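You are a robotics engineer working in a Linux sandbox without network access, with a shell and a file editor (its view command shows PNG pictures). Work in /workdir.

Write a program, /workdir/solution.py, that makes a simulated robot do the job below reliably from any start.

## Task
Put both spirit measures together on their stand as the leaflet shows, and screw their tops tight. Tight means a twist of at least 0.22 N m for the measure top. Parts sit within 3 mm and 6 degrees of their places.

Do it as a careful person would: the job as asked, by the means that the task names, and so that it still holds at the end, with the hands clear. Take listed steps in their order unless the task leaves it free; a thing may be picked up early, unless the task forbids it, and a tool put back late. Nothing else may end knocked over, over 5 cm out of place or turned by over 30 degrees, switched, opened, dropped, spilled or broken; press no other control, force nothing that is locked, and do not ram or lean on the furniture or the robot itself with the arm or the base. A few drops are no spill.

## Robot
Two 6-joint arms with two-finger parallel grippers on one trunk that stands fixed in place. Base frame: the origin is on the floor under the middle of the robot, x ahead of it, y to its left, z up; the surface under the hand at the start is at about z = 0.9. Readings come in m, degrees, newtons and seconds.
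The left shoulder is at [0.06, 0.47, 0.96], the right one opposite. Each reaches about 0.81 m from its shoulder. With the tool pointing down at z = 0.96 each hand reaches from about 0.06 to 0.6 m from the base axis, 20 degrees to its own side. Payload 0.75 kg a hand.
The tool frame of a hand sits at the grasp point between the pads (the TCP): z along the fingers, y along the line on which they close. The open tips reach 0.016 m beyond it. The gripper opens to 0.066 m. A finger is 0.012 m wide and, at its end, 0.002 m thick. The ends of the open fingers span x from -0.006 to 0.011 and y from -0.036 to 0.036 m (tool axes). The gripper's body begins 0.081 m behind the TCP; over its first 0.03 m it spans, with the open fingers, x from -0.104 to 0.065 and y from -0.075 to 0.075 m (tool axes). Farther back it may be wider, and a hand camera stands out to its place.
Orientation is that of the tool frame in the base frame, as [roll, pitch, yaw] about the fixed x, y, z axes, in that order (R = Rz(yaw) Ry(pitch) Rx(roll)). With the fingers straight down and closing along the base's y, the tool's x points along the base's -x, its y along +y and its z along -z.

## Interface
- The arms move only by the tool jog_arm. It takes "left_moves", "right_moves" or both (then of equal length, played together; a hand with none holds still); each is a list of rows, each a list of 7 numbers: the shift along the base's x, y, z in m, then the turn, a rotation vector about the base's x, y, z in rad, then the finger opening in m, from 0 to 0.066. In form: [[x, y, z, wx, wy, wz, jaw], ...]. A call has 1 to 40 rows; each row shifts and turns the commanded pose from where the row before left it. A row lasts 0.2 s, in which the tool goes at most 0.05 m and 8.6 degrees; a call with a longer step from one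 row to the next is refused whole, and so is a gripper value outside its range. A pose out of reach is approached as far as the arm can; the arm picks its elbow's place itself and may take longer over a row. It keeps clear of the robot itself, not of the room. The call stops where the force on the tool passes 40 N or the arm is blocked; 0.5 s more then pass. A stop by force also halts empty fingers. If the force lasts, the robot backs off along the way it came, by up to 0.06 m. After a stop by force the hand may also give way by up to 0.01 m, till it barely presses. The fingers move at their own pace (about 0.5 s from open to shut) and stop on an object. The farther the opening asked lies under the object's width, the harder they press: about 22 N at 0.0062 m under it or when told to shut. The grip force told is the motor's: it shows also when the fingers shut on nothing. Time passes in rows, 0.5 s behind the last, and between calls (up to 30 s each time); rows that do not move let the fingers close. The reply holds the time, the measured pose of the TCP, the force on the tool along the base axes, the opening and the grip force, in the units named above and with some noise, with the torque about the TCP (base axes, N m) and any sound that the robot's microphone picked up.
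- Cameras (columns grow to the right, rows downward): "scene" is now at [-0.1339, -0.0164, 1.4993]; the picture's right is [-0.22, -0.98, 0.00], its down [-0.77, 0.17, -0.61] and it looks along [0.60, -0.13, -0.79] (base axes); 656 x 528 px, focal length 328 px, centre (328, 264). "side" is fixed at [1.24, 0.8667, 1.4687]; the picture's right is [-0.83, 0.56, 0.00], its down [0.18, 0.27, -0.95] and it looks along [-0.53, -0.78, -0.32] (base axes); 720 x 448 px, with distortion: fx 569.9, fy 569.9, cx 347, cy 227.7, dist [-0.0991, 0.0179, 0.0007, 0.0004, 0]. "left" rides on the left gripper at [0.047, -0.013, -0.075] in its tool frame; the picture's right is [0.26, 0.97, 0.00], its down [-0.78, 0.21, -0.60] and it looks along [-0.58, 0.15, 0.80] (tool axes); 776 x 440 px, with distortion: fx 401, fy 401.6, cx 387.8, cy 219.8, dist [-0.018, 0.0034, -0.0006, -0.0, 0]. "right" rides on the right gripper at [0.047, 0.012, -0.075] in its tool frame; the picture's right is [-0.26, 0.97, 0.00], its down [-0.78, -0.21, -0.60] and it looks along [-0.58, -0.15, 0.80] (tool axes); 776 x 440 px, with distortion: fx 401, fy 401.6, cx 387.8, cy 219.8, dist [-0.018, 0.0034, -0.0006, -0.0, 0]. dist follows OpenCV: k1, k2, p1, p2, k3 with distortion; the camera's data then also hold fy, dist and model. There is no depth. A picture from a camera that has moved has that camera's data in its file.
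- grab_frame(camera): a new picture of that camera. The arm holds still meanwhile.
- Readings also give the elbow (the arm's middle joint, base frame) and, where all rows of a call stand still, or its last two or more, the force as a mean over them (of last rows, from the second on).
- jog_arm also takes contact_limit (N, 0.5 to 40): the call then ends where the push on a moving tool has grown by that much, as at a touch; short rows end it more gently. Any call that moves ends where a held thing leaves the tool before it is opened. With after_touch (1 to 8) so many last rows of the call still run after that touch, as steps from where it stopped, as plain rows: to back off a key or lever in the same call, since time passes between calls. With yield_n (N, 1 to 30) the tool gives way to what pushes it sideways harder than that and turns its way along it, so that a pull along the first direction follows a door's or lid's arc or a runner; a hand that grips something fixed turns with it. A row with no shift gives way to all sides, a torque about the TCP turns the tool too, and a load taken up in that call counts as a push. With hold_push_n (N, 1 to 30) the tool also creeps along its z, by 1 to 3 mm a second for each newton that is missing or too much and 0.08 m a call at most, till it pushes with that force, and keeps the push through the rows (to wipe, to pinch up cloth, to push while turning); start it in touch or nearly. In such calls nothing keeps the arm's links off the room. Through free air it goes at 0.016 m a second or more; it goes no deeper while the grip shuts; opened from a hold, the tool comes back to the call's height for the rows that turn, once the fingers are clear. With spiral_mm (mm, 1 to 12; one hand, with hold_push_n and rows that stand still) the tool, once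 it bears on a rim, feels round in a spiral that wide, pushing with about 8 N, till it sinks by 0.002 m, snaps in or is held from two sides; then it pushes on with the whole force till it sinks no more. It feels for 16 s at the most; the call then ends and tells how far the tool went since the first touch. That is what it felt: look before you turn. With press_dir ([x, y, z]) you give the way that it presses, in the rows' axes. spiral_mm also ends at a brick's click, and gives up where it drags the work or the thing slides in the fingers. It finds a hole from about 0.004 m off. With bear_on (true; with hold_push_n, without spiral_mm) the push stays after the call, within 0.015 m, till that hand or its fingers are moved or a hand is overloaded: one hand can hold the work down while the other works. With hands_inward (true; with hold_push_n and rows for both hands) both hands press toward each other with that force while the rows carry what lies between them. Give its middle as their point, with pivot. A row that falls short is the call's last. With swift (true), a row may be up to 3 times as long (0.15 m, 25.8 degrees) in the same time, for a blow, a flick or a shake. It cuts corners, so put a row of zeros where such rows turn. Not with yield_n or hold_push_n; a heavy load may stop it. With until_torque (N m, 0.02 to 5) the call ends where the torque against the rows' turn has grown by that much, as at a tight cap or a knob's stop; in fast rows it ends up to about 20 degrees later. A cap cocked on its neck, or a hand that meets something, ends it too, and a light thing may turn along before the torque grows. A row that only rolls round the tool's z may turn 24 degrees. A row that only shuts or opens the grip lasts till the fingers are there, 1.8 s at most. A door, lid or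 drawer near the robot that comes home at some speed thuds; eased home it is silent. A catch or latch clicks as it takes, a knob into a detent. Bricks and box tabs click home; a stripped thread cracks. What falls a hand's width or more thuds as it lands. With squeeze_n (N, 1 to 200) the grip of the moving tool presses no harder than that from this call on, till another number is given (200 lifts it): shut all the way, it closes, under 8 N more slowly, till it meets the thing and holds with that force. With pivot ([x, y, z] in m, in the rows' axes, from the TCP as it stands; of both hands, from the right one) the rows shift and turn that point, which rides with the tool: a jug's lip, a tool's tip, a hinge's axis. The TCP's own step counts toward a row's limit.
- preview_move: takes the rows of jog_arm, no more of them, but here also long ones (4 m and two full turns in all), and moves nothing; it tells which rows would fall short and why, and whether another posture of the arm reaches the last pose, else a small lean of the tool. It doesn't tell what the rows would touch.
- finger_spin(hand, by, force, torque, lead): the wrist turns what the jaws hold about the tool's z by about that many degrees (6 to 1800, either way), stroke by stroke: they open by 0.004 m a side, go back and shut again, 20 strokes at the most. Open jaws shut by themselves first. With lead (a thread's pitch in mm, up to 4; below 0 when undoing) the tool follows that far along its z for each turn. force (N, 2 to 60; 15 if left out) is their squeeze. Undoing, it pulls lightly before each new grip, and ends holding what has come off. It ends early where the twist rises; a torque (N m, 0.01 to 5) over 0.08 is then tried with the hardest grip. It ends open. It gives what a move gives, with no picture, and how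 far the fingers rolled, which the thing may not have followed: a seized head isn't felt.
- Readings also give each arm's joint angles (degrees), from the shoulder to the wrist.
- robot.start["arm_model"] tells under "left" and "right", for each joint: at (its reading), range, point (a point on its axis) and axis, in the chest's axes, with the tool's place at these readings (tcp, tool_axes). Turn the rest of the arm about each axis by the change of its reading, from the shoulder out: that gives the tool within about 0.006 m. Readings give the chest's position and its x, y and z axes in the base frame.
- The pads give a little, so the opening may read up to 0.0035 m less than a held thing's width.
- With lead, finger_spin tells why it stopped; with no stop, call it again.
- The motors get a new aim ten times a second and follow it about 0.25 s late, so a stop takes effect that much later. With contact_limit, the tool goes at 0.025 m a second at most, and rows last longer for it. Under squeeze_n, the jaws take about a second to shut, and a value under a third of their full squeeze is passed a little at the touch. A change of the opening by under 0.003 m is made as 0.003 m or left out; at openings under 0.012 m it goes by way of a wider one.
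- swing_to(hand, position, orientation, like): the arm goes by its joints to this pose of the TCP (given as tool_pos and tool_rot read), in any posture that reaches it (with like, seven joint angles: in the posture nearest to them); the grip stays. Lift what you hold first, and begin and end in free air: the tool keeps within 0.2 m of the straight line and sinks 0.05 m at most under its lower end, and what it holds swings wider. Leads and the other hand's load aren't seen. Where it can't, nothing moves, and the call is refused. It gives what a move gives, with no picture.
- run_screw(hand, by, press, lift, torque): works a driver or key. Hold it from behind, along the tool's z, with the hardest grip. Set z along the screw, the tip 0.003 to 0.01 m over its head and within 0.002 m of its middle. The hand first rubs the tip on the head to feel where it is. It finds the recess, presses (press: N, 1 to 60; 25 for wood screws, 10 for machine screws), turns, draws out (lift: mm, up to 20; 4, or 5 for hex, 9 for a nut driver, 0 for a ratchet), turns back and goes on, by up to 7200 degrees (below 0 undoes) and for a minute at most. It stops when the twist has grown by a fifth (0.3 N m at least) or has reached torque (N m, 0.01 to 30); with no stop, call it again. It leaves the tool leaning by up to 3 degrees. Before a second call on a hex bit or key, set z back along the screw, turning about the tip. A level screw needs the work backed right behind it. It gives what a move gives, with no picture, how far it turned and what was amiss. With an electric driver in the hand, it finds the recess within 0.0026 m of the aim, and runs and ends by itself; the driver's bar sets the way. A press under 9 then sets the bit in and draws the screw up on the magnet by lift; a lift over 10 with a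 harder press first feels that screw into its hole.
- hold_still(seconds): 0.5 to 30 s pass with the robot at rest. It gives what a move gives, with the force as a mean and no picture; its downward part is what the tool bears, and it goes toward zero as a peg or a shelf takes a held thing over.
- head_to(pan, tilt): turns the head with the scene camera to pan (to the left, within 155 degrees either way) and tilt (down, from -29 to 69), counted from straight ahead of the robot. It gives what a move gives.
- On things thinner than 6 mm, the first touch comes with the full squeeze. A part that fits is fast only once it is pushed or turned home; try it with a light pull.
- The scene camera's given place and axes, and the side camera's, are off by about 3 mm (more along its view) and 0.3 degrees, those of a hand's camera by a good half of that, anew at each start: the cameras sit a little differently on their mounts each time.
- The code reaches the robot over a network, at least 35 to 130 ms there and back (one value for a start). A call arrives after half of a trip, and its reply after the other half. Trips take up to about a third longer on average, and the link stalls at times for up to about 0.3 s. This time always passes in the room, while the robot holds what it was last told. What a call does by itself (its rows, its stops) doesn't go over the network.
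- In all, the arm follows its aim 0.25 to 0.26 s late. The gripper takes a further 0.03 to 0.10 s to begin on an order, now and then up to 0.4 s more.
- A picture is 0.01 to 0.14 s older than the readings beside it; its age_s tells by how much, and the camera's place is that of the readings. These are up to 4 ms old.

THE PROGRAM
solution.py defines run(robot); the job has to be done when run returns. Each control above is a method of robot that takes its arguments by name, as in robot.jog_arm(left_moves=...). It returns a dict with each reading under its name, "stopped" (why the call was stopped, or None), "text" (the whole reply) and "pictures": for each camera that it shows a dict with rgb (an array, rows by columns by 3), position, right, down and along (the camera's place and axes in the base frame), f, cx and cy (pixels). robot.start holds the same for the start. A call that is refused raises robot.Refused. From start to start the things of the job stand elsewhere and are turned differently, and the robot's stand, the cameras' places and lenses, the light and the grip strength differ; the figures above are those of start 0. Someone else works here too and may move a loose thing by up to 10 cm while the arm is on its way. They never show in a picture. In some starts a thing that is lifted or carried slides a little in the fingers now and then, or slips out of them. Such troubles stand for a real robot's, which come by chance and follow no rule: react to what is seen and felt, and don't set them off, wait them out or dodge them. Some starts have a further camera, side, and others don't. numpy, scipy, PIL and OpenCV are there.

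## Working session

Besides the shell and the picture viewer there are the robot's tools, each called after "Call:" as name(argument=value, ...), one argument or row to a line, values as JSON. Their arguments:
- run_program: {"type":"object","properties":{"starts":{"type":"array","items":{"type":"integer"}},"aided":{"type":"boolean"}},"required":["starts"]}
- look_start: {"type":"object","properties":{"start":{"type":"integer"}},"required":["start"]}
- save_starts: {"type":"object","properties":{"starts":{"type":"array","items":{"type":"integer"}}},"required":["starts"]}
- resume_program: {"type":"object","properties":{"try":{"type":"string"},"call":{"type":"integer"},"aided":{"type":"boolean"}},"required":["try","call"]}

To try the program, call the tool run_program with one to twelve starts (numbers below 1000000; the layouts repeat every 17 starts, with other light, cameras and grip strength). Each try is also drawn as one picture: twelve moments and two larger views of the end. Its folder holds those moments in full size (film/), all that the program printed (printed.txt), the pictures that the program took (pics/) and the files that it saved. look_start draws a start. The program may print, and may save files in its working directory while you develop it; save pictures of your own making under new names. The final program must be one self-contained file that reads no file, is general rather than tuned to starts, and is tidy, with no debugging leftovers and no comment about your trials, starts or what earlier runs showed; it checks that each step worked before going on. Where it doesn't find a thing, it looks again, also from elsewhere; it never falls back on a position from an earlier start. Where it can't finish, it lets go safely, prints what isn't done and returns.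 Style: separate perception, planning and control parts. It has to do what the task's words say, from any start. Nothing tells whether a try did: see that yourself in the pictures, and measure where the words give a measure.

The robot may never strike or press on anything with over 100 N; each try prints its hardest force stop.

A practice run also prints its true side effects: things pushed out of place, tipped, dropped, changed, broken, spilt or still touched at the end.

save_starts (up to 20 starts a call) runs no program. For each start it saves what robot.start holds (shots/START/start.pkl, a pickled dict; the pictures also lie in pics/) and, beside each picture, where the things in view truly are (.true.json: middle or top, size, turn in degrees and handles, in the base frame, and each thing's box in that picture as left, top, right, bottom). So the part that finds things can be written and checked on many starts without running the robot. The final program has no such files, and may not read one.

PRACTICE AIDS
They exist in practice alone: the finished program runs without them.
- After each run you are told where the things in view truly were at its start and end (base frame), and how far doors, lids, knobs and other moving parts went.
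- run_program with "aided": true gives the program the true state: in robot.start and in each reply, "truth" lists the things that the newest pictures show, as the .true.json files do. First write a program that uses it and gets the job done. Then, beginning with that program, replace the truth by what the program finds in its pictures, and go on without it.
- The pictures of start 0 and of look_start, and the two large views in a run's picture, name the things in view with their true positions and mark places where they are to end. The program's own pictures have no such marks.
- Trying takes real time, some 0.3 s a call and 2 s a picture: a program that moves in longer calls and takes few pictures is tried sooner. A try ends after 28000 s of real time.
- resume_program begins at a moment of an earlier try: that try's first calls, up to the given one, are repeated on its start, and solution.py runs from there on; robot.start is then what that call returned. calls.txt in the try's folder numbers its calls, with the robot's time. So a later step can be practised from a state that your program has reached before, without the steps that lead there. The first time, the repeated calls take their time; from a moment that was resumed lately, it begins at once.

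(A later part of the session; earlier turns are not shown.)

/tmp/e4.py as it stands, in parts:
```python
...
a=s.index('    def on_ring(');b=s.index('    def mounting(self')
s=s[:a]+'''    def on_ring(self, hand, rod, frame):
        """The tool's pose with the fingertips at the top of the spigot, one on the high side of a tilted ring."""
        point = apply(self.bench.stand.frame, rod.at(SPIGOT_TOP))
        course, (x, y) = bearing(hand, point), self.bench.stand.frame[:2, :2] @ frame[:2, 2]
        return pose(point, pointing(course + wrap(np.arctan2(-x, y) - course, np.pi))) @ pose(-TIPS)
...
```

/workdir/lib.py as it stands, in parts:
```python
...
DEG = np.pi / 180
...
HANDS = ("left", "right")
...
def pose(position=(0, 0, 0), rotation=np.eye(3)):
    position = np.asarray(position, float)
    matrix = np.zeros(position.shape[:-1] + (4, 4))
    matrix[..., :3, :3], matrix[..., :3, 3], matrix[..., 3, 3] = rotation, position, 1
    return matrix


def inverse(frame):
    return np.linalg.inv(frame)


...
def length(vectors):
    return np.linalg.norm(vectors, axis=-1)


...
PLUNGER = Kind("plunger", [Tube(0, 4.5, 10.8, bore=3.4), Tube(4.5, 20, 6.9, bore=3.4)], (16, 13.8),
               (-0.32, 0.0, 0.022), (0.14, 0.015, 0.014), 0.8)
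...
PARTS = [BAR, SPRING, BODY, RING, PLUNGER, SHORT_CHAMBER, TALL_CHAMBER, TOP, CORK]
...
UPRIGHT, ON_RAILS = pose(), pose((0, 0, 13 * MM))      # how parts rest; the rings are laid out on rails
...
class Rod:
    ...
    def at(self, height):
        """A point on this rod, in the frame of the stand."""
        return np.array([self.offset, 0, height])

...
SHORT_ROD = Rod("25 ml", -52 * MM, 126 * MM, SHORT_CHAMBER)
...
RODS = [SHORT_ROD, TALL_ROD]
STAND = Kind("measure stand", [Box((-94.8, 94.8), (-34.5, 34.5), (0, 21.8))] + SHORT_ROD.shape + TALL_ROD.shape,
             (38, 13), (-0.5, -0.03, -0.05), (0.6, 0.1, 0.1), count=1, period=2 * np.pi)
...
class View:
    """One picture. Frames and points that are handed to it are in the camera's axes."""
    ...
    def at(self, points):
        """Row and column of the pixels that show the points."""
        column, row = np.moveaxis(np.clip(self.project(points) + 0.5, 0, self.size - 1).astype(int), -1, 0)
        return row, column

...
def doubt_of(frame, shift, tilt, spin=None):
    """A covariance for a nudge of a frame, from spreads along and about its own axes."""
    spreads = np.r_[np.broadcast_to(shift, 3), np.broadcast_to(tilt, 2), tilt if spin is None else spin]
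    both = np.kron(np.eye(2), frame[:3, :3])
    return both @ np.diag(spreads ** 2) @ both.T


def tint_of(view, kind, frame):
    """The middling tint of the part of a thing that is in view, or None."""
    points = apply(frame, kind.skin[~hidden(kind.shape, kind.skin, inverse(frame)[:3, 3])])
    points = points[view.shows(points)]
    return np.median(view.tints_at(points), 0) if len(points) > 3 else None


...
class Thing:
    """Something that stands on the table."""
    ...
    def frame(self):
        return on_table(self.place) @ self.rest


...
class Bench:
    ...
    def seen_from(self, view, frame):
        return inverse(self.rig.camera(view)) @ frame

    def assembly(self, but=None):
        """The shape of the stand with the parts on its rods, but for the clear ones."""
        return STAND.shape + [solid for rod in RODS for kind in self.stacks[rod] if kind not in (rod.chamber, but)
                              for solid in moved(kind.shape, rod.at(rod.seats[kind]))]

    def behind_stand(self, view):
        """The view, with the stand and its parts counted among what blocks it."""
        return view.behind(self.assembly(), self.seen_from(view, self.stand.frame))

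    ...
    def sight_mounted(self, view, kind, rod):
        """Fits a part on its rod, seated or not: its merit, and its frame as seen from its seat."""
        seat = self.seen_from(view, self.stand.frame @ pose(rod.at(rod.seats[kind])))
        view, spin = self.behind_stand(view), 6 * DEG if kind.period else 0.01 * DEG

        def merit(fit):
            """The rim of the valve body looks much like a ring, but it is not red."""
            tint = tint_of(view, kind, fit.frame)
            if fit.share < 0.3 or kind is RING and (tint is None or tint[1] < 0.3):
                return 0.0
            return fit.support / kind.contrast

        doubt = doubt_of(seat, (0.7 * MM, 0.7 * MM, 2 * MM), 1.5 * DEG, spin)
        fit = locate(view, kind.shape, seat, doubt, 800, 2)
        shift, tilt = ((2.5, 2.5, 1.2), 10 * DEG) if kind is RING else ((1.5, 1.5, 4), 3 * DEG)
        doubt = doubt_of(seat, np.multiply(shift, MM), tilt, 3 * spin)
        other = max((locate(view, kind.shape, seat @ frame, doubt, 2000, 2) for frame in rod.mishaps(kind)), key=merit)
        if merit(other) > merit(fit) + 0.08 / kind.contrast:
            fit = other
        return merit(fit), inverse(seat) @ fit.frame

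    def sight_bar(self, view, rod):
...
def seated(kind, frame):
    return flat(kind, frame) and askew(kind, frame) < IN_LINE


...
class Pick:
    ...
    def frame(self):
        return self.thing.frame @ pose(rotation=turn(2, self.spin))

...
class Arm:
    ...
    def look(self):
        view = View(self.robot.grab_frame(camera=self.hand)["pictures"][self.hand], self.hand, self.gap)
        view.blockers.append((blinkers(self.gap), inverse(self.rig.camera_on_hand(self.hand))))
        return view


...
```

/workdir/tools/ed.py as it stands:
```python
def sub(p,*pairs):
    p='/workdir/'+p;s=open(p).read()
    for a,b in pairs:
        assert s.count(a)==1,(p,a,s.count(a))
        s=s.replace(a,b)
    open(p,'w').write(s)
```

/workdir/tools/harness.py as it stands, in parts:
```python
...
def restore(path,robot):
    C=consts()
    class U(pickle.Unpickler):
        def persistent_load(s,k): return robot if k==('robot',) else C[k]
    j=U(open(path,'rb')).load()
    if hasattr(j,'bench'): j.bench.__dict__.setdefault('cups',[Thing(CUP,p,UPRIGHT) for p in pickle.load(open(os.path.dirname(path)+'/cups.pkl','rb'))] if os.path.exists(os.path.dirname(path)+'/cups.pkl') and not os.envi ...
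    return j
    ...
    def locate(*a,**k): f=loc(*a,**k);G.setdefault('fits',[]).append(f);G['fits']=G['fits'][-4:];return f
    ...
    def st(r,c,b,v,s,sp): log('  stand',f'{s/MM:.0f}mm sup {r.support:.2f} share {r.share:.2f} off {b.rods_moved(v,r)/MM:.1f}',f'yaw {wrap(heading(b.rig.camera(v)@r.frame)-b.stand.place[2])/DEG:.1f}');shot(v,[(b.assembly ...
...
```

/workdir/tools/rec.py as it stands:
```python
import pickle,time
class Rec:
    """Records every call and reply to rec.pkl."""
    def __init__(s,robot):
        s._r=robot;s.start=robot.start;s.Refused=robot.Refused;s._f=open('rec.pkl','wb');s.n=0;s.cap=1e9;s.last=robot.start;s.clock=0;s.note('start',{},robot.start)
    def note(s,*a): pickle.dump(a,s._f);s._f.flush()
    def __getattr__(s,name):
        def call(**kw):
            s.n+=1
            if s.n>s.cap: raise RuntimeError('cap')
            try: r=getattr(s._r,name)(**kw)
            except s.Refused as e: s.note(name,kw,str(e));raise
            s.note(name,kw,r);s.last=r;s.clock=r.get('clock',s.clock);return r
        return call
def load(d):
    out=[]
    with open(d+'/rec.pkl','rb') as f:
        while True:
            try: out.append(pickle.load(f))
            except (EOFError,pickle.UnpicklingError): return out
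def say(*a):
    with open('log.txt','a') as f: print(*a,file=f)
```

View /workdir/view/m1.png

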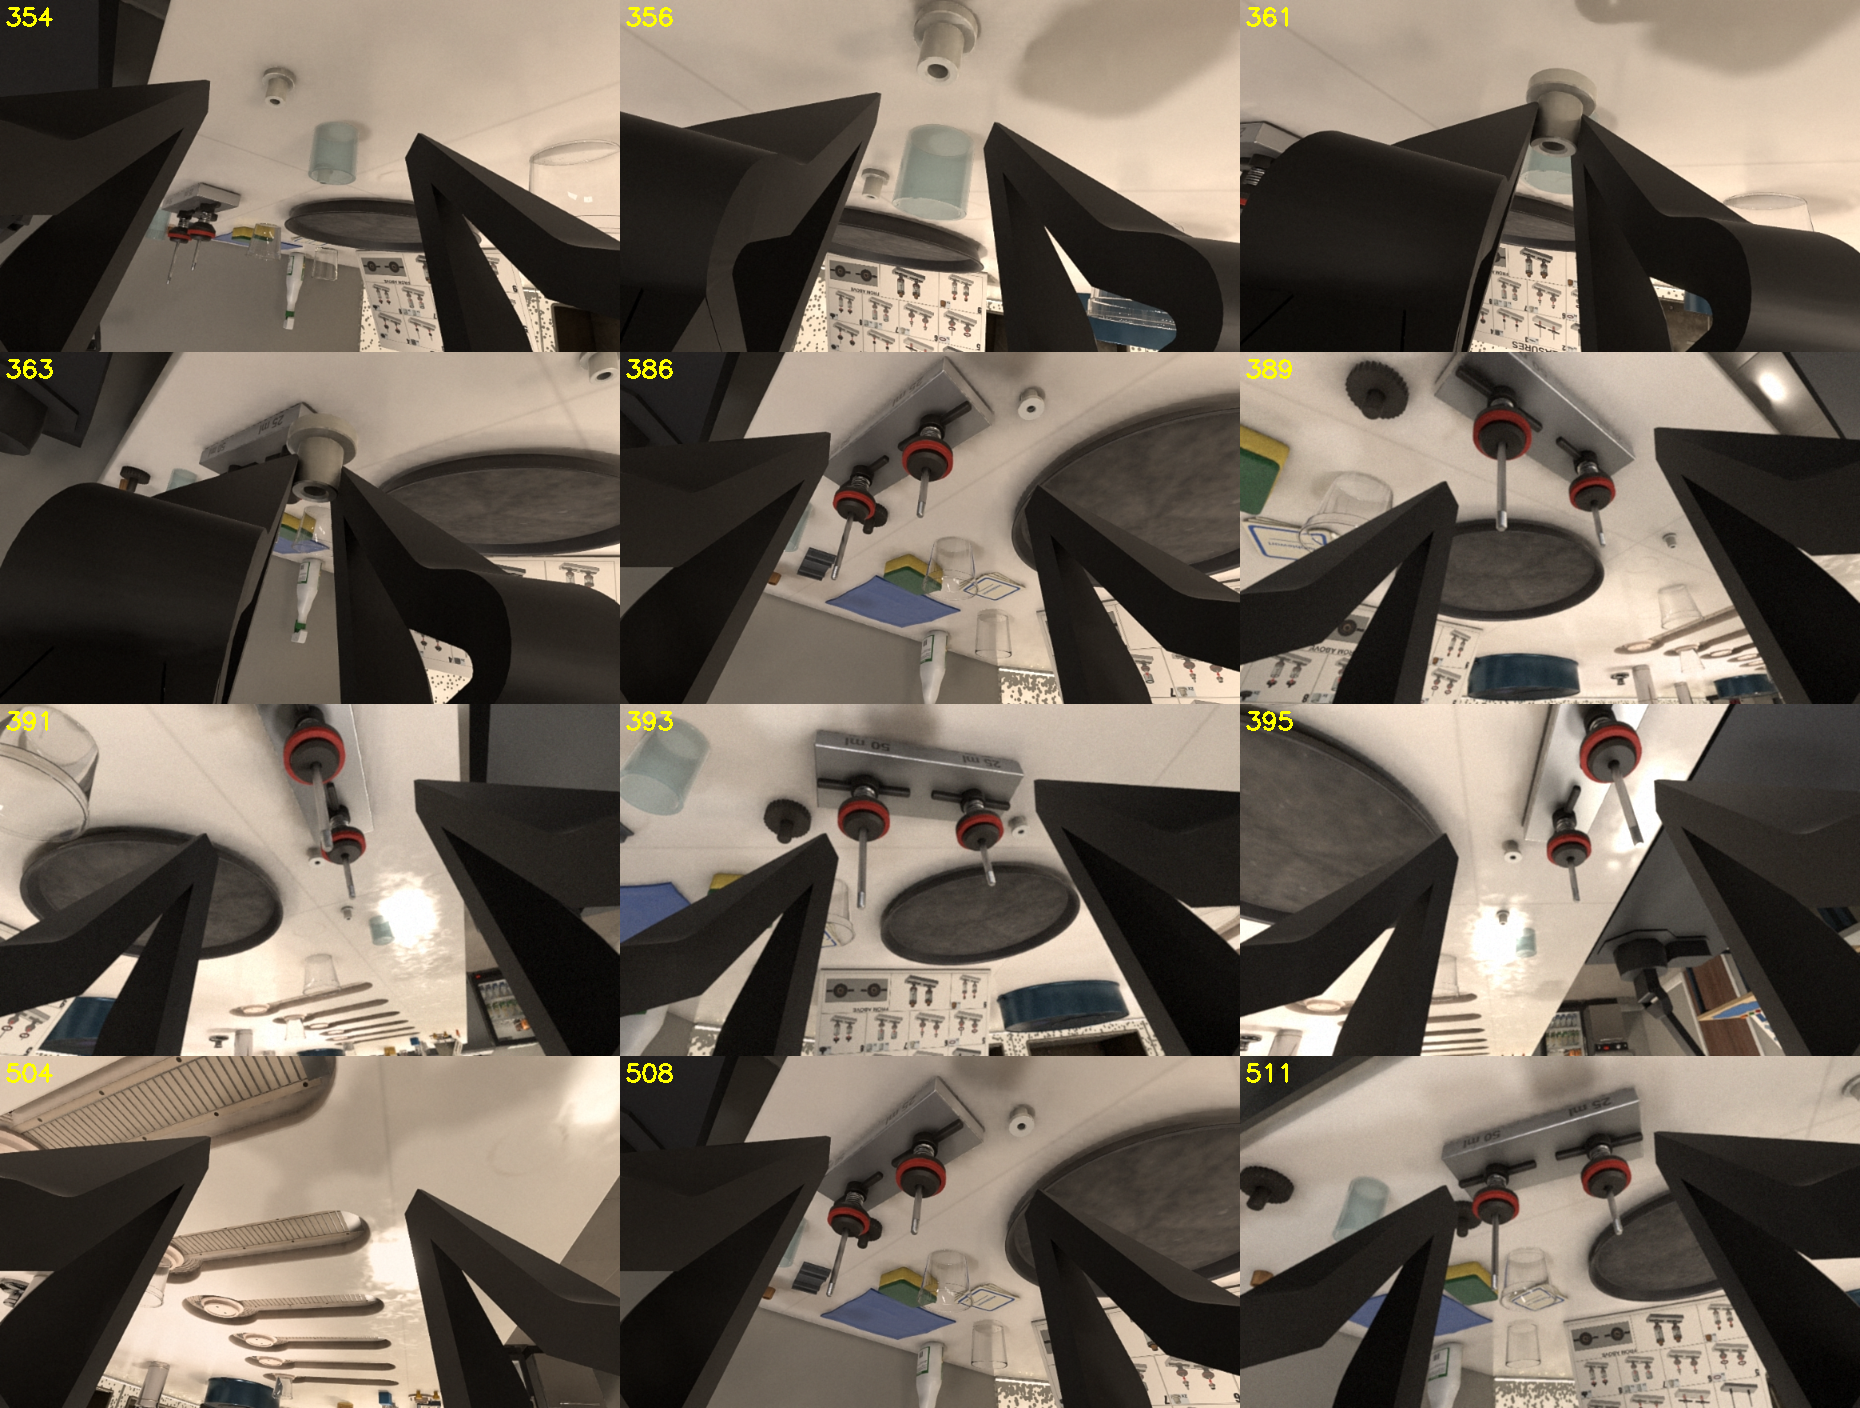

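```bash
cd /workdir && grep -n "^def tint_of" -A24 lib.py; cat > tools/seat_eval.py <<'EOF'
import sys,os,glob,pickle; sys.path[:0]=['/workdir','/workdir/tools']
os.environ['OMP_NUM_THREADS']=os.environ['OPENBLAS_NUM_THREADS']='1'
import harness,lib; from lib import *
from rec import load
cv2.setNumThreads(1)
d=sys.argv[1];R=load(d);out=[]
for ck in sorted(glob.glob(d+'/c[0-9][0-9][0-9][0-9].ck')):
    n=int(ck[-7:-3])
    if R[n][0]!='grab_frame' or R[n][1]['camera'] not in HANDS: continue
    j=harness.restore(ck,None);b=j.bench;h=R[n][1]['camera'];j.arms[h].robot=type('F',(),{'grab_frame':lambda s,camera:R[n][2]})();v=j.arms[h].look()
    for rod in RODS:
        order=[k for k in PARTS if k in rod.seats];st=list(b.stacks[rod])
        for pos,k in ((1,st[-1] if st else None),(0,order[len(st)] if len(st)<len(order) else None)):
            if k is None or (pos and j.put_over!=(k,rod)): continue
            b.stacks[rod]=st[:-1] if pos else st
            m,f=b.sight_mounted(v,k,rod);fr=b.seen_from(v,b.stand.frame@pose(rod.at(rod.seats[k])))@f
            t=tint_of(b.behind_stand(v),k,fr)
            out.append((os.path.basename(d),n,k.name,pos,float(m),bool(seated(k,f)),None if t is None else t.round(3).tolist()))
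        b.stacks[rod]=st
pickle.dump(out,open('/tmp/se_'+os.path.basename(d)+'.pkl','wb'))
EOF
cat > /tmp/show.py <<'EOF'
import glob,pickle,numpy as np
A=sum((pickle.load(open(p,'rb')) for p in glob.glob('/tmp/se_*.pkl')),[])
for k in dict.fromkeys(a[2] for a in A):
    for pos in (1,0):
        S=[a for a in A if a[2]==k and a[3]==pos]
        if not S: continue
        m=np.array([a[4] for a in S]);T=np.array([a[6] for a in S if a[6]])
        print(f'{k:14s}',pos,len(S),'merit',np.percentile(m,[0,10,50,90,100]).round(2),'yes',sum(a[4]>.6 and a[5] for a in S),'stuck',sum(a[4]>.6 and not a[5] for a in S),'none',len(S)-len(T),'tint',*([T.min(0),T.max(0)] if len(T) else []))
EOF
(ls -d runs/045_start* | timeout 150 xargs -P 2 -L 1 python tools/seat_eval.py); ls /tmp/se_*; python /tmp/show.py
```

```text
617:def tint_of(view, kind, frame):
618-    """The middling tint of the part of a thing that is in view, or None."""
619-    points = apply(frame, kind.skin[~hidden(kind.shape, kind.skin, inverse(frame)[:3, 3])])
620-    points = points[view.shows(points)]
621-    return np.median(view.tints_at(points), 0) if len(points) > 3 else None
622-
623-
624-def colour_match(view, thing, frame):
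625-    """From 0 to 1: how well a thing on the table has its colour, against the table round it."""
626-    kind, angle = thing.kind, np.linspace(0, 2 * np.pi, 24, endpoint=False)
627-    around = np.vstack([np.c_[np.cos(angle) * r, np.sin(angle) * r, 0 * angle]
628-                        for r in kind.radius + np.array([0.012, 0.025, 0.04])])
629-    around = apply(frame @ inverse(thing.rest), around)
630-    own, around = tint_of(view, kind, frame), view.tints_at(around[view.shows(around)])
631-    if own is None or len(around) < 4:
632-        return 0.0
633-    table = np.median(around[around[:, 0] >= np.median(around[:, 0])], 0)
634-    off = length((own - table - kind.colour) / kind.spread)
635-    return float(np.exp(-0.5 * max(off - 1.5, 0) ** 2))
636-
637-
638-def merit_of(view, thing, fit):
639-    """About 1 where such a thing truly is, by its outline and its colour."""
640-    return fit.support / thing.kind.contrast * colour_match(view, thing, fit.frame)
641-
/tmp/se_045_start180.pkl
/tmp/se_045_start181.pkl
/tmp/se_045_start182.pkl
/tmp/se_045_start183.pkl
/tmp/se_045_start184.pkl
/tmp/se_045_start185.pkl
/tmp/se_045_start186.pkl
/tmp/se_045_start187.pkl
/tmp/se_045_start188.pkl
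/tmp/se_045_start189.pkl
/tmp/se_045_start190.pkl
/tmp/se_045_start191.pkl
push bar       1 23 merit [1.09 1.09 1.14 1.17 1.18] yes 23 stuck 0 none 0 tint [-1.26999998 -0.012      -0.004     ] [-0.90100002  0.018       0.031     ]
push bar       0 69 merit [0.   0.   0.52 1.16 1.19] yes 20 stuck 6 none 16 tint [-1.398 -0.035 -0.05 ] [-0.18000001  0.016       0.044     ]
spring         1 22 merit [0.84 0.87 1.02 1.13 1.14] yes 22 stuck 0 none 0 tint [-0.83499998 -0.024      -0.032     ] [-0.64300001 -0.004      -0.        ]
spring         0 78 merit [0.52 0.61 0.74 0.93 1.05] yes 46 stuck 24 none 0 tint [-2.14199996 -0.007      -0.006     ] [-0.039  0.059  0.097]
valve body     1 22 merit [0.81 0.88 1.01 1.05 1.11] yes 22 stuck 0 none 0 tint [-1.48800004  0.012       0.033     ] [-1.22500002  0.03        0.072     ]
valve body     0 44 merit [0.27 0.31 0.37 0.45 0.56] yes 0 stuck 0 none 0 tint [-0.98900002 -0.03       -0.048     ] [0.001 0.006 0.012]
seal ring      1 22 merit [0.93 0.96 1.02 1.05 1.07] yes 22 stuck 0 none 0 tint [-1.19000006  0.76099998  0.46399999] [-0.88700002  0.89899999  0.542     ]
seal ring      0 44 merit [0. 0. 0. 0. 0.] yes 0 stuck 0 none 0 tint [-1.54900002  0.008       0.022     ] [-1.12800002  0.037       0.064     ]
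plunger        1 22 merit [0.88 0.9  0.98 1.03 1.06] yes 22 stuck 0 none 0 tint [-0.486 -0.025 -0.02 ] [-0.125 -0.007  0.009]
plunger        0 44 merit [0.31 0.34 0.55 0.67 0.79] yes 14 stuck 1 none 0 tint [-1.94799995  0.004       0.008     ] [-0.45699999  0.041       0.105     ]
short chamber  1 11 merit [1.04 1.15 1.23 1.37 1.38] yes 11 stuck 0 none 0 tint [-0.40700001 -0.067      -0.052     ] [-0.234 -0.054 -0.039]
short chamber  0 22 merit [0.37 0.41 0.57 0.74 0.78] yes 4 stuck 5 none 0 tint [-0.80800003  0.001      -0.002     ] [0.055 0.053 0.094]
tall chamber   1 11 merit [1.1  1.12 1.28 1.38 1.41] yes 11 stuck 0 none 0 tint [-0.39500001 -0.073      -0.057     ] [-0.243 -0.051 -0.039]
tall chamber   0 22 merit [0.41 0.46 0.58 0.75 0.91] yes 5 stuck 5 none 0 tint [-0.51899999 -0.017      -0.013     ] [0.095 0.005 0.01 ]
measure top    1 22 merit [0.78 0.84 0.99 1.06 1.07] yes 22 stuck 0 none 0 tint [-1.63900006  0.014       0.035     ] [-1.37100005  0.037       0.075     ]
measure top    0 44 merit [0.16 0.24 0.41 0.57 0.66] yes 1 stuck 1 none 0 tint [-0.92199999 -0.074      -0.059     ] [0.035 0.005 0.001]
cork collar    1 11 merit [0.89 0.91 0.98 1.03 1.06] yes 11 stuck 0 none 0 tint [-1.12199998  0.23199999  0.419     ] [-0.81099999  0.257       0.47499999]
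cork collar    0 44 merit [0.25 0.33 0.45 0.74 0.81] yes 1 stuck 8 none 0 tint [-1.82000005e+00 -1.00000005e-03 -1.30000003e-02] [0.116 0.041 0.079]
```

```bash
cd /workdir && (ls -d runs/043_start* runs/041_start* | timeout 100 xargs -P 2 -L 1 python tools/seat_eval.py 2>&1 | grep Error | sort | uniq -c); ls /tmp/se_* | wc -l; cat > /tmp/show2.py <<'EOF'
import sys;sys.path[:0]=['/workdir']
import glob,pickle,numpy as np,lib
np.set_printoptions(precision=2,suppress=True,linewidth=200)
A=sum((pickle.load(open(p,'rb')) for p in glob.glob('/tmp/se_*.pkl')),[])
for k in lib.PARTS:
    for pos in (1,0):
        S=[a for a in A if a[2]==k.name and a[3]==pos and a[6] and a[4]>.6]
        if not S: print(k.name,pos,'none');continue
        m=np.array([a[4] for a in S]);T=np.array([a[6] for a in S]);D=np.linalg.norm((T-k.colour)/k.spread,axis=1)
        print(f'{k.name:14s}',pos,len(S),'merit',np.percentile(m,[0,5,50,95,100]),'dist',np.percentile(D,[0,5,25,50,95,100]),'tint*10',T.min(0)*10,T.max(0)*10)
for pos in (1,0):
    print(pos,np.array(sorted([[a[4]]+[a[6][0],a[6][1]*10,a[6][2]*10] for a in A if a[2]=='spring' and a[3]==pos and a[6] and a[4]>.6 and -1.1<a[6][0]<-.4]))[::(4 if pos else 1)].tolist().__len__())
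X=np.array(sorted([[a[4],a[6][0],a[6][1]*10,a[6][2]*10] for a in A if a[2]=='spring' and a[3]==0 and a[6] and a[4]>.6 and -1.1<a[6][0]<-.4]));print(X[-25:])
print([a for a in A if a[3]==1 and (a[4]<.8 or not a[6])])
EOF
python /tmp/show2.py
```

```text
22
push bar       1 41 merit [1.06 1.08 1.14 1.18 1.2 ] dist [0.23 0.89 1.18 1.5  2.31 2.4 ] tint*10 [-13.47  -0.12  -0.04] [-9.01  0.24  0.57]
push bar       0 52 merit [0.61 0.66 1.13 1.19 1.2 ] dist [0.14 0.61 1.14 1.48 5.19 5.64] tint*10 [-14.72  -0.22  -0.35] [-1.8   0.24  0.51]
spring         1 40 merit [0.84 0.86 1.03 1.14 1.17] dist [1.03 1.18 1.62 1.83 2.73 3.17] tint*10 [-8.94 -0.24 -0.34] [-6.02 -0.03 -0.  ]
spring         0 128 merit [0.6  0.64 0.75 0.99 1.05] dist [ 0.52  6.41  8.18  9.17 11.1  14.85] tint*10 [-21.42  -0.07  -0.06] [-0.39  0.59  1.03]
valve body     1 38 merit [0.81 0.87 1.02 1.07 1.11] dist [0.24 0.27 0.35 0.51 0.86 0.87] tint*10 [-14.88   0.1    0.29] [-12.12   0.3    0.72]
valve body     0 2 merit [0.6  0.6  0.6  0.61 0.61] dist [3.82 3.85 3.97 4.13 4.41 4.44] tint*10 [-8.17 -0.2  -0.32] [-6.23 -0.18 -0.32]
seal ring      1 38 merit [0.93 0.96 1.03 1.06 1.07] dist [0.04 0.09 0.21 0.35 0.92 1.1 ] tint*10 [-11.9    7.61   4.64] [-8.87  9.08  5.48]
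seal ring 0 none
plunger        1 38 merit [0.88 0.9  1.   1.06 1.12] dist [1.12 1.39 1.83 2.26 3.38 3.71] tint*10 [-4.86 -0.26 -0.23] [-1.25 -0.05  0.15]
plunger        0 28 merit [0.6  0.6  0.65 0.79 0.82] dist [ 3.99  5.04  7.23  7.83 10.77 11.96] tint*10 [-19.85   0.1    0.11] [-8.58  0.36  0.93]
short chamber  1 19 merit [1.04 1.14 1.23 1.38 1.41] dist [0.48 0.5  0.59 0.77 1.49 1.62] tint*10 [-4.42 -0.67 -0.53] [-1.55 -0.53 -0.39]
short chamber  0 17 merit [0.62 0.62 0.68 0.76 0.78] dist [3.42 4.47 4.75 4.86 5.54 5.99] tint*10 [-6.67 -0.19 -0.01] [0.74 0.1  0.13]
tall chamber   1 19 merit [1.1  1.12 1.32 1.41 1.48] dist [0.56 0.62 0.76 0.89 1.28 1.71] tint*10 [-4.45 -0.73 -0.59] [-2.43 -0.51 -0.33]
tall chamber   0 15 merit [0.62 0.63 0.67 0.84 0.91] dist [3.89 4.47 4.8  4.94 5.55 5.9 ] tint*10 [-6.59 -0.06 -0.13] [0.95 0.04 0.4 ]
measure top    1 37 merit [0.78 0.83 0.99 1.07 1.11] dist [0.21 0.31 0.61 0.78 1.31 1.49] tint*10 [-16.39   0.11   0.35] [-13.09   0.37   0.75]
measure top    0 4 merit [0.6  0.6  0.61 0.65 0.66] dist [5.81 5.87 6.11 6.35 6.54 6.55] tint*10 [-5.37 -0.69 -0.59] [-0.49 -0.06 -0.06]
cork collar    1 18 merit [0.89 0.91 0.99 1.04 1.06] dist [0.21 0.31 0.46 1.27 1.92 2.  ] tint*10 [-11.22   2.25   4.19] [-7.53  2.57  4.95]
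cork collar    0 14 merit [0.63 0.64 0.73 0.81 0.81] dist [6.15 6.41 6.93 6.99 8.47 8.54] tint*10 [-16.84  -0.44  -0.13] [1.16 0.39 0.68]
1 10
0 3
[[ 0.66 -1.09  0.23  0.27]
 [ 0.69 -0.45 -0.07 -0.04]
 [ 0.84 -1.04  0.11  0.36]]
[('045_start184', 569, 'measure top', 1, 0.7794745313541084, True, [-1.562000036239624, 0.014000000432133675, 0.03500000014901161])]
```

```bash
cd /workdir && cat > /tmp/show3.py <<'EOF'
import sys;sys.path[:0]=['/workdir']
import glob,pickle,numpy as np,lib,itertools
np.set_printoptions(precision=2,suppress=True,linewidth=200)
A=[a for a in sum((pickle.load(open(p,'rb')) for p in glob.glob('/tmp/se_*.pkl')),[]) if a[6] and not (a[2]=='push bar' and not a[3])]
K={k.name:k for k in lib.PARTS}
m=np.array([a[4] for a in A]);T=np.array([a[6] for a in A]);C=np.array([K[a[2]].colour for a in A]);S=np.array([K[a[2]].spread for a in A]);P=np.array([a[3] for a in A])>0;N=np.array([a[2] for a in A])
for ex,k,s in [((0,0,0),3,1.5),((0,0,0),2.5,1.8),((0,0,0),3,1),((0,0,0),3.5,1),((0,.005,.01),2.5,1),((.02,.005,.01),2.5,1),((0,.005,.01),3,1),((.03,.01,.015),2,1),((0,0,.01),2.5,1),((0,0,.01),3,1)]:
    off=np.linalg.norm((T-C)/(S+ex),axis=1);q=m*np.exp(-.5*(np.maximum(off-k,0)/s)**2)
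    room=(k+s*np.sqrt(2*np.log(np.maximum(m/.6,1)))-off)
    print(ex,k,s,'pos min',np.sort(q[P])[:3],'room',np.sort(room[P])[:3],N[P][np.argsort(room[P])[:2]],'neg>.6',[(str(n),round(float(x),2)) for n,x in zip(N[~P&(q>.6)],q[~P&(q>.6)])],len(q[~P]))
EOF
python /tmp/show3.py; grep -h " seat " runs/04[0-6]_*/log.txt runs/03*/log.txt | awk '$4<0.85' | cut -c1-110 | awk '$4>0.55' | head -30; grep -n "def tints" -A12 lib.py | head -30
```

```text
(0, 0, 0) 3 1.5 pos min [0.78 0.81 0.83] room [0.82 0.92 1.06] ['plunger' 'plunger'] neg>.6 [('spring', 0.74), ('short chamber', 0.72), ('spring', 0.73), ('spring', 0.69)] 597
(0, 0, 0) 2.5 1.8 pos min [0.78 0.8  0.81] room [0.63 0.73 0.83] ['plunger' 'plunger'] neg>.6 [('spring', 0.69), ('short chamber', 0.66), ('spring', 0.68), ('spring', 0.69)] 597
(0, 0, 0) 3 1 pos min [0.78 0.78 0.81] room [0.31 0.4  0.62] ['plunger' 'plunger'] neg>.6 [('spring', 0.73), ('short chamber', 0.69), ('spring', 0.72), ('spring', 0.69)] 597
(0, 0, 0) 3.5 1 pos min [0.78 0.81 0.83] room [0.81 0.9  1.12] ['plunger' 'plunger'] neg>.6 [('spring', 0.74), ('short chamber', 0.75), ('spring', 0.73), ('spring', 0.69), ('plunger', 0.6)] 597
(0, 0.005, 0.01) 2.5 1 pos min [0.78 0.81 0.83] room [0.49 0.96 0.97] ['spring' 'spring'] neg>.6 [('spring', 0.69), ('short chamber', 0.75), ('spring', 0.69)] 597
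(0.02, 0.005, 0.01) 2.5 1 pos min [0.78 0.81 0.83] room [0.85 1.17 1.23] ['spring' 'plunger'] neg>.6 [('spring', 0.74), ('short chamber', 0.75), ('spring', 0.7), ('spring', 0.69)] 597
(0, 0.005, 0.01) 3 1 pos min [0.78 0.81 0.83] room [0.99 1.46 1.47] ['spring' 'spring'] neg>.6 [('spring', 0.74), ('short chamber', 0.75), ('spring', 0.72), ('short chamber', 0.62), ('spring', 0.69), ('tall chamber', 0.6), ('tall chamber', 0.62)] 597
(0.03, 0.01, 0.015) 2 1 pos min [0.78 0.81 0.83] room [0.53 0.91 0.94] ['spring' 'spring'] neg>.6 [('spring', 0.69), ('short chamber', 0.74), ('spring', 0.6), ('spring', 0.69)] 597
(0, 0, 0.01) 2.5 1 pos min [0.78 0.81 0.83] room [0.49 0.88 0.93] ['spring' 'plunger'] neg>.6 [('spring', 0.66), ('short chamber', 0.61), ('spring', 0.69)] 597
(0, 0, 0.01) 3 1 pos min [0.78 0.81 0.83] room [0.99 1.38 1.43] ['spring' 'plunger'] neg>.6 [('spring', 0.74), ('short chamber', 0.74), ('spring', 0.72), ('spring', 0.69)] 597
 313   652   seat 0.84 [-0.7 -0.1  0.1 -0.5  1.2  0. ] []
 656  1324   seat 0.80 [ 0.2  0.1 -0.2  0.4 -1.  -0. ] []
 706  1410   seat 0.83 [ 0.  -0.4  0.1 -3.5 -2.5  0. ] []
 297   618   seat 0.83 [-0.6 -0.3  0.4  0.6  0.3  0. ] []
 603  1305   seat 0.84 [-0.1 -0.4 -0.1 -1.7 -0.9  0. ] []
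 282   553   seat 0.81 [-0.1 -0.2 -0.1  0.9  1.   0. ] []
 569  1164   seat 0.78 [ 0.3 -0.  -0.5 -0.3 -1.8  0. ] []
 547  1120   seat 0.83 [-0.1 -0.1  0.5  0.4  0.2 -0. ] []
 552  1095   seat 0.84 [-0.4 -0.3  0.5  1.5  0.6 -0. ] []
 742  1636   seat 0.62 [ 2.2 -3.8  1.1 -7.7  7.7 -0. ] [([0.376, -0.226, 0.011], -6.0, 96)]
 744  1644   seat 0.66 [-2.9  0.2 38.4 19.8  1.6 -0. ] [([0.376, -0.226, 0.011], -6.0, 96)]
 752  1659   seat 0.64 [  2.5  -3.8   0.9 -10.    7.3   0. ] [([0.376, -0.226, 0.011], -6.0, 96)]
 758  1675   seat 0.60 [-0.2 -4.9  1.1 -3.4 10.9 -0. ] [([0.376, -0.226, 0.011], -6.0, 96)]
 772  1701   seat 0.62 [ 2.1 -4.2  1.1 -8.7  7.4 -0. ] [([0.376, -0.226, 0.011], -6.0, 96)]
 774  1708   seat 0.65 [-3.5  0.4 39.  20.   1.9  0.1] [([0.376, -0.226, 0.011], -6.0, 96)]
1048  2330   seat 0.66 [ 2.2 -3.8  1.1 -8.1  7.6 -0. ] [([0.376, -0.226, 0.011], -6.0, 96)]
1064  2358   seat 0.57 [ 0.1 -5.2  0.8 -4.4 10.4 -0. ] [([0.376, -0.226, 0.011], -6.0, 96)]
1068  2368   seat 0.60 [ 2.  -4.3  1.1 -8.8  7.7  0. ] [([0.376, -0.226, 0.011], -6.0, 96)]
 326   650   seat 0.82 [ 0.   0.1  0.5  1.3  1.2 -0. ] [([0.368, -0.103, 0.989], 175.0, 0)]
 209   432   seat 0.83 [-0.8  0.4 -0.2 -2.4  0.3 -0. ] [([0.39, -0.225, 0.943], -21.0, 0)]
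 392   826   seat 0.82 [-0.3 -0.   1.   0.4  1.4  0. ] [([0.327, -0.188, 0.966], 41.0, 0)]
 626  1406   seat 0.76 [ 0.3  0.2  1.3  0.5 -0.6  0. ] []
 274   550   seat 0.84 [-0.5 -0.3  0.3  0.5  0.3  0. ] [([0.322, -0.174, 0.966], -17.0, 0)]
 294   597   seat 0.83 [-0.2  0.1  1.1  2.  -1.6  0. ] [([0.378, -0.217, 0.943], 176.0, 0)]
 604  1245   seat 0.82 [ 0.2 -0.   0.3  0.7 -1.3  0. ] [([0.347, -0.189, 1.058], 76.0, 0)]
  66   177   seat 0.73 [ 0.6 -0.2 -1.3 -0.2  1.4 11. ] [([0.463, 0.153, 0.928], -47.0, 0)]
  68   181   seat 0.63 [-0.   0.1  0.6 -2.5  1.1  5.3] [([0.463, 0.153, 0.928], -47.0, 0)]
 104   239   seat 0.64 [ 0.1 -0.   0.5 -2.3 -1.7  5.1] [([0.462, 0.153, 0.928], -56.0, 0)]
 106   245   seat 0.68 [ 0.5 -0.  -1.  -0.6  1.4  3.7] [([0.462, 0.153, 0.928], -56.0, 0)]
 283   554   seat 0.64 [ 0.1  0.3 -0.3 -1.6 -0.7 -5.5] [([0.401, -0.16, 0.928], -46.0, 0)]
451:    def tints(self):
452-        """Each pixel's log brightness, redness and yellowness against the table near it."""
453-        colours = log_colours(cv2.GaussianBlur(self.rgb.astype(np.float32), (0, 0), 1.3))
454-        small = cv2.resize(colours, None, fx=1 / 8, fy=1 / 8, interpolation=cv2.INTER_AREA)
455-        table = np.median(small[small[..., 0] > np.percentile(small[..., 0], 65)], 0)
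456-        plain = (small[..., 0] > table[0] - 0.5) & (length(small[..., 1:] - table[1:]) < 0.05)
457-        weight = plain[..., None] * np.ones(3, np.float32)
458-        near = cv2.GaussianBlur((small - table) * weight, (0, 0), 6)
459-        near /= cv2.GaussianBlur(weight, (0, 0), 6) + 0.02
460-        return colours - table - cv2.resize(near, tuple(map(int, self.size)))
461-
462-
463-class View:
--
519:    def tints_at(self, points):
520-        return self.picture.tints()[self.at(points)]
521-
522-    def nearest_edges(self, pixels, normals, reach):
523-        """How far along each normal the likeliest edge lies, and how clear it is (0 to 1)."""
524-        offsets = np.arange(-reach - 1, reach + 1.01, 0.5)
525-        line = pixels[:, None] + offsets[:, None] * normals[:, None]
526-        sideways = (normals[:, ::-1] * (1, -1))[:, None]
527-        profile = sum(self.tones_at(line + k * sideways) for k in (-1, 0, 1)) / 3
528-        slope = np.sqrt(((profile[:, 2:] - profile[:, :-2]) ** 2).mean(-1))
529-        before, here, after, offsets = slope[:, :-2], slope[:, 1:-1], slope[:, 2:], offsets[2:-2]
530-        peak = (here >= before) & (here >= after) & (here > 1.8)
531-        merit = peak * np.sqrt(np.minimum(here, 20)) * np.exp(-0.5 * (offsets / (0.6 * reach)) ** 2)
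```

```bash
cd /workdir && cp solution.py solution_047.py && python - <<'EOF'
import sys; sys.path.insert(0,'tools')
from ed import sub
sub('src/c_vision.py',('''def merit_of(view, thing, fit):
''','''def mounted_colour_match(view, kind, frame):
    """The same for a part on the stand, where the light is less sure."""
    own = tint_of(view, kind, frame)
    off = np.inf if own is None else length((own - kind.colour) / np.add(kind.spread, (0, 0, 0.01)))
    return float(np.exp(-0.5 * max(off - 3, 0) ** 2))


def merit_of(view, thing, fit):
'''))
sub('src/d_world2.py',('''        return merit(fit), inverse(seat) @ fit.frame
''','''        return merit(fit) * mounted_colour_match(view, kind, fit.frame), inverse(seat) @ fit.frame
'''))
EOF
sh tools/build.sh; sed -n '/^class Picture/,/def tones/p;/^class View/,/def project/p' lib.py | head -50; head -c 700 runs/047_start201/pics/562_right.json; ls runs/045_start180/*.ck | tr '\n' ' '; grep "== plunger" runs/045_start180/log.txt
```

```text
class Picture:
    """Pixels, and the maps that are made from them; only the newest maps are kept."""

    def __init__(self, rgb):
        self.rgb = rgb
        self.size = np.array(rgb.shape[1::-1])

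    @lru_cache(maxsize=1)
    def tones(self):
class View:
    """One picture. Frames and points that are handed to it are in the camera's axes."""

    def __init__(self, picture, hand=None, opening=None):
        self.picture, self.hand, self.opening = Picture(picture["rgb"]), hand, opening
        axes = np.array([picture["right"], picture["down"], picture["along"]], float).T
        self.told = pose(picture["position"], Rotation.from_matrix(axes).as_matrix())
        self.focal = np.array([picture["f"], picture.get("fy", picture["f"])])
        self.centre = np.array([picture["cx"], picture["cy"]]) - 0.5
        self.distortion = np.array(picture.get("dist", np.zeros(5)), float)
        self.size = self.picture.size
        self.blockers = []      # (shape, its frame): what may stand in front of other things

    def behind(self, shape, frame):
        other = copy.copy(self)
        other.blockers = self.blockers + [(shape, frame)]
        return other

    def unblocked(self):
        other = copy.copy(self)
        other.blockers = []
        return other

    def project(self, points):
{"position": [0.144, -0.0573, 1.1607], "right": [0.3985, 0.9098, 0.1155], "down": [0.4801, -0.3142, 0.8191], "along": [0.7815, -0.2709, -0.562], "f": 401.0, "cx": 387.8, "cy": 219.8, "fy": 401.6, "dist": [-0.018, 0.0034, -0.0006, -0.0, 0], "model": "radial", "age_s": 0.045}runs/045_start180/c0036.ck runs/045_start180/c0065.ck runs/045_start180/c0139.ck runs/045_start180/c0168.ck runs/045_start180/c0172.ck runs/045_start180/c0174.ck runs/045_start180/c0207.ck runs/045_start180/c0250.ck runs/045_start180/c0275.ck runs/045_start180/c0297.ck runs/045_start180/c0307p.ck runs/045_start180/c0320.ck runs/045_start180/c0330p.ck runs/045_start180/c0344.ck runs/045_start180/c0367.ck runs/045_start180/c0393.ck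 runs/045_start180/c0452.ck runs/045_start180/c0474.ck runs/045_start180/c0484p.ck runs/045_start180/c0537.ck runs/045_start180/c0546p.ck runs/045_start180/c0603.ck runs/045_start180/c0613p.ck runs/045_start180/c0625.ck runs/045_start180/c0634p.ck  344   704 == plunger 25 ml
 367   761 == plunger 50 ml
```

```bash
cd /workdir && cat > /tmp/t201.py <<'EOF'
import sys,glob,json; sys.path[:0]=['/workdir','/workdir/tools']
import harness,lib; from lib import *
calls=[l.split() for l in open('runs/047_start201/calls.txt')]
g=[int(c[0]) for c in calls if len(c)>3 and c[3]=='grab_frame']
M=dict(zip(g,sorted(p for p in glob.glob('runs/047_start201/pics/*.png') if '/000_' not in p)))
b=harness.restore('runs/045_start180/c0344.ck',None).bench
b.stand=Thing(STAND,np.array([.351,-.135,0]),UPRIGHT)
gate=lib.mounted_colour_match
for n in (386,389,391,393,395,508,511,513):
    p=json.load(open(M[n][:-3]+'json'));p['rgb']=cv2.imread(M[n])[...,::-1].copy();h=M[n].split('_')[-1][:-4]
    v=View(p,h,.066);b.stand.place[2]=-99*DEG
    frame=inverse(v.told)@b.stand.frame
    swing=np.vstack([np.cross(np.eye(3),frame[:3,3]+(0,0,.08)).T,np.eye(3)])
    fit=locate(v,b.assembly(),frame,swing@swing.T*.04**2+doubt_of(frame,.005,.003,.02),trials=12000)
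    cam=b.stand.frame@inverse(fit.frame);b.rig.camera=lambda v,cam=cam:cam
    out=[]
    for f in (lambda *a:1,gate):
        lib.mounted_colour_match=f;m,fr=b.sight_mounted(v,PLUNGER,SHORT_ROD);out.append(round(float(m),2))
    print(n,h,'stand',round(fit.support,2),'plunger merit old/new',out,seated(PLUNGER,fr))
EOF
python /tmp/t201.py & (rm /tmp/se_*; ls -d runs/045_start18[0-7] | timeout 80 xargs -P 1 -L 1 python tools/seat_eval.py; python /tmp/show.py | cut -c1-90); wait; python tools/mock.py 045_start181/c0038 6 0.02
```

```text
386 left stand 0.74 plunger merit old/new [0.49, 0.0] True
389 right stand 0.73 plunger merit old/new [0.46, 0.0] True
391 right stand 0.73 plunger merit old/new [0.43, 0.28] True
393 right stand 0.76 plunger merit old/new [0.52, 0.0] True
395 right stand 0.76 plunger merit old/new [0.41, 0.35] True
508 left stand 0.74 plunger merit old/new [0.69, 0.0] True
511 right stand 0.77 plunger merit old/new [0.41, 0.01] True
513 right stand 0.74 plunger merit old/new [0.51, 0.0] True
push bar       1 6 merit [1.09 1.09 1.12 1.18 1.18] yes 6 stuck 0 none 0 tint [-1.26100004
push bar       0 18 merit [0.   0.01 0.26 1.13 1.19] yes 4 stuck 2 none 2 tint [-1.2970000
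spring         1 6 merit [0.95 0.95 1.06 1.11 1.14] yes 6 stuck 0 none 0 tint [-0.78600001
spring         0 21 merit [0.   0.   0.   0.   0.69] yes 0 stuck 1 none 0 tint [-1.8910000
valve body     1 6 merit [0.83 0.86 1.03 1.04 1.05] yes 6 stuck 0 none 0 tint [-1.48800004
valve body     0 12 merit [0.   0.01 0.08 0.21 0.28] yes 0 stuck 0 none 0 tint [-0.6549999
seal ring      1 6 merit [0.94 0.97 1.03 1.06 1.07] yes 6 stuck 0 none 0 tint [-1.19000006
seal ring      0 12 merit [0. 0. 0. 0. 0.] yes 0 stuck 0 none 0 tint [-1.54900002  0.013  
plunger        1 6 merit [0.92 0.92 1.02 1.05 1.06] yes 6 stuck 0 none 0 tint [-0.486 -0.0
plunger        0 12 merit [0.   0.   0.   0.   0.44] yes 0 stuck 0 none 0 tint [-1.7699999
short chamber  1 3 merit [1.04 1.11 1.36 1.37 1.38] yes 3 stuck 0 none 0 tint [-0.40700001
short chamber  0 6 merit [0.07 0.07 0.09 0.15 0.19] yes 0 stuck 0 none 0 tint [-0.39199999
tall chamber   1 3 merit [1.21 1.22 1.25 1.27 1.27] yes 3 stuck 0 none 0 tint [-0.336 -0.0
tall chamber   0 6 merit [0.08 0.08 0.15 0.31 0.39] yes 0 stuck 0 none 0 tint [-0.47499999
measure top    1 6 merit [0.84 0.86 1.02 1.06 1.06] yes 6 stuck 0 none 0 tint [-1.63900006
measure top    0 12 merit [0.   0.   0.   0.02 0.4 ] yes 0 stuck 0 none 0 tint [-0.875 -0.
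cork collar    1 3 merit [0.89 0.91 1.01 1.03 1.03] yes 3 stuck 0 none 0 tint [-1.09399998
cork collar    0 12 merit [0. 0. 0. 0. 0.] yes 0 stuck 0 none 0 tint [-1.67200005  0.005  
Both measures are put together and their tops are tight.
045_start181/c0038 6 920 s 3 setbacks 6 ferries
```

```bash
cd /workdir && cp lib.py solution.py && cp -r src src_048 && diff solution_047.py solution.py; awk 'length>120' solution.py | wc -l
```

```text
637a638,644
> def mounted_colour_match(view, kind, frame):
>     """The same for a part on the stand, where the light is less sure."""
>     own = tint_of(view, kind, frame)
>     off = np.inf if own is None else length((own - kind.colour) / np.add(kind.spread, (0, 0, 0.01)))
>     return float(np.exp(-0.5 * max(off - 3, 0) ** 2))
> 
> 
997c1004
<         return merit(fit), inverse(seat) @ fit.frame
---
>         return merit(fit) * mounted_colour_match(view, kind, fit.frame), inverse(seat) @ fit.frame
0
```

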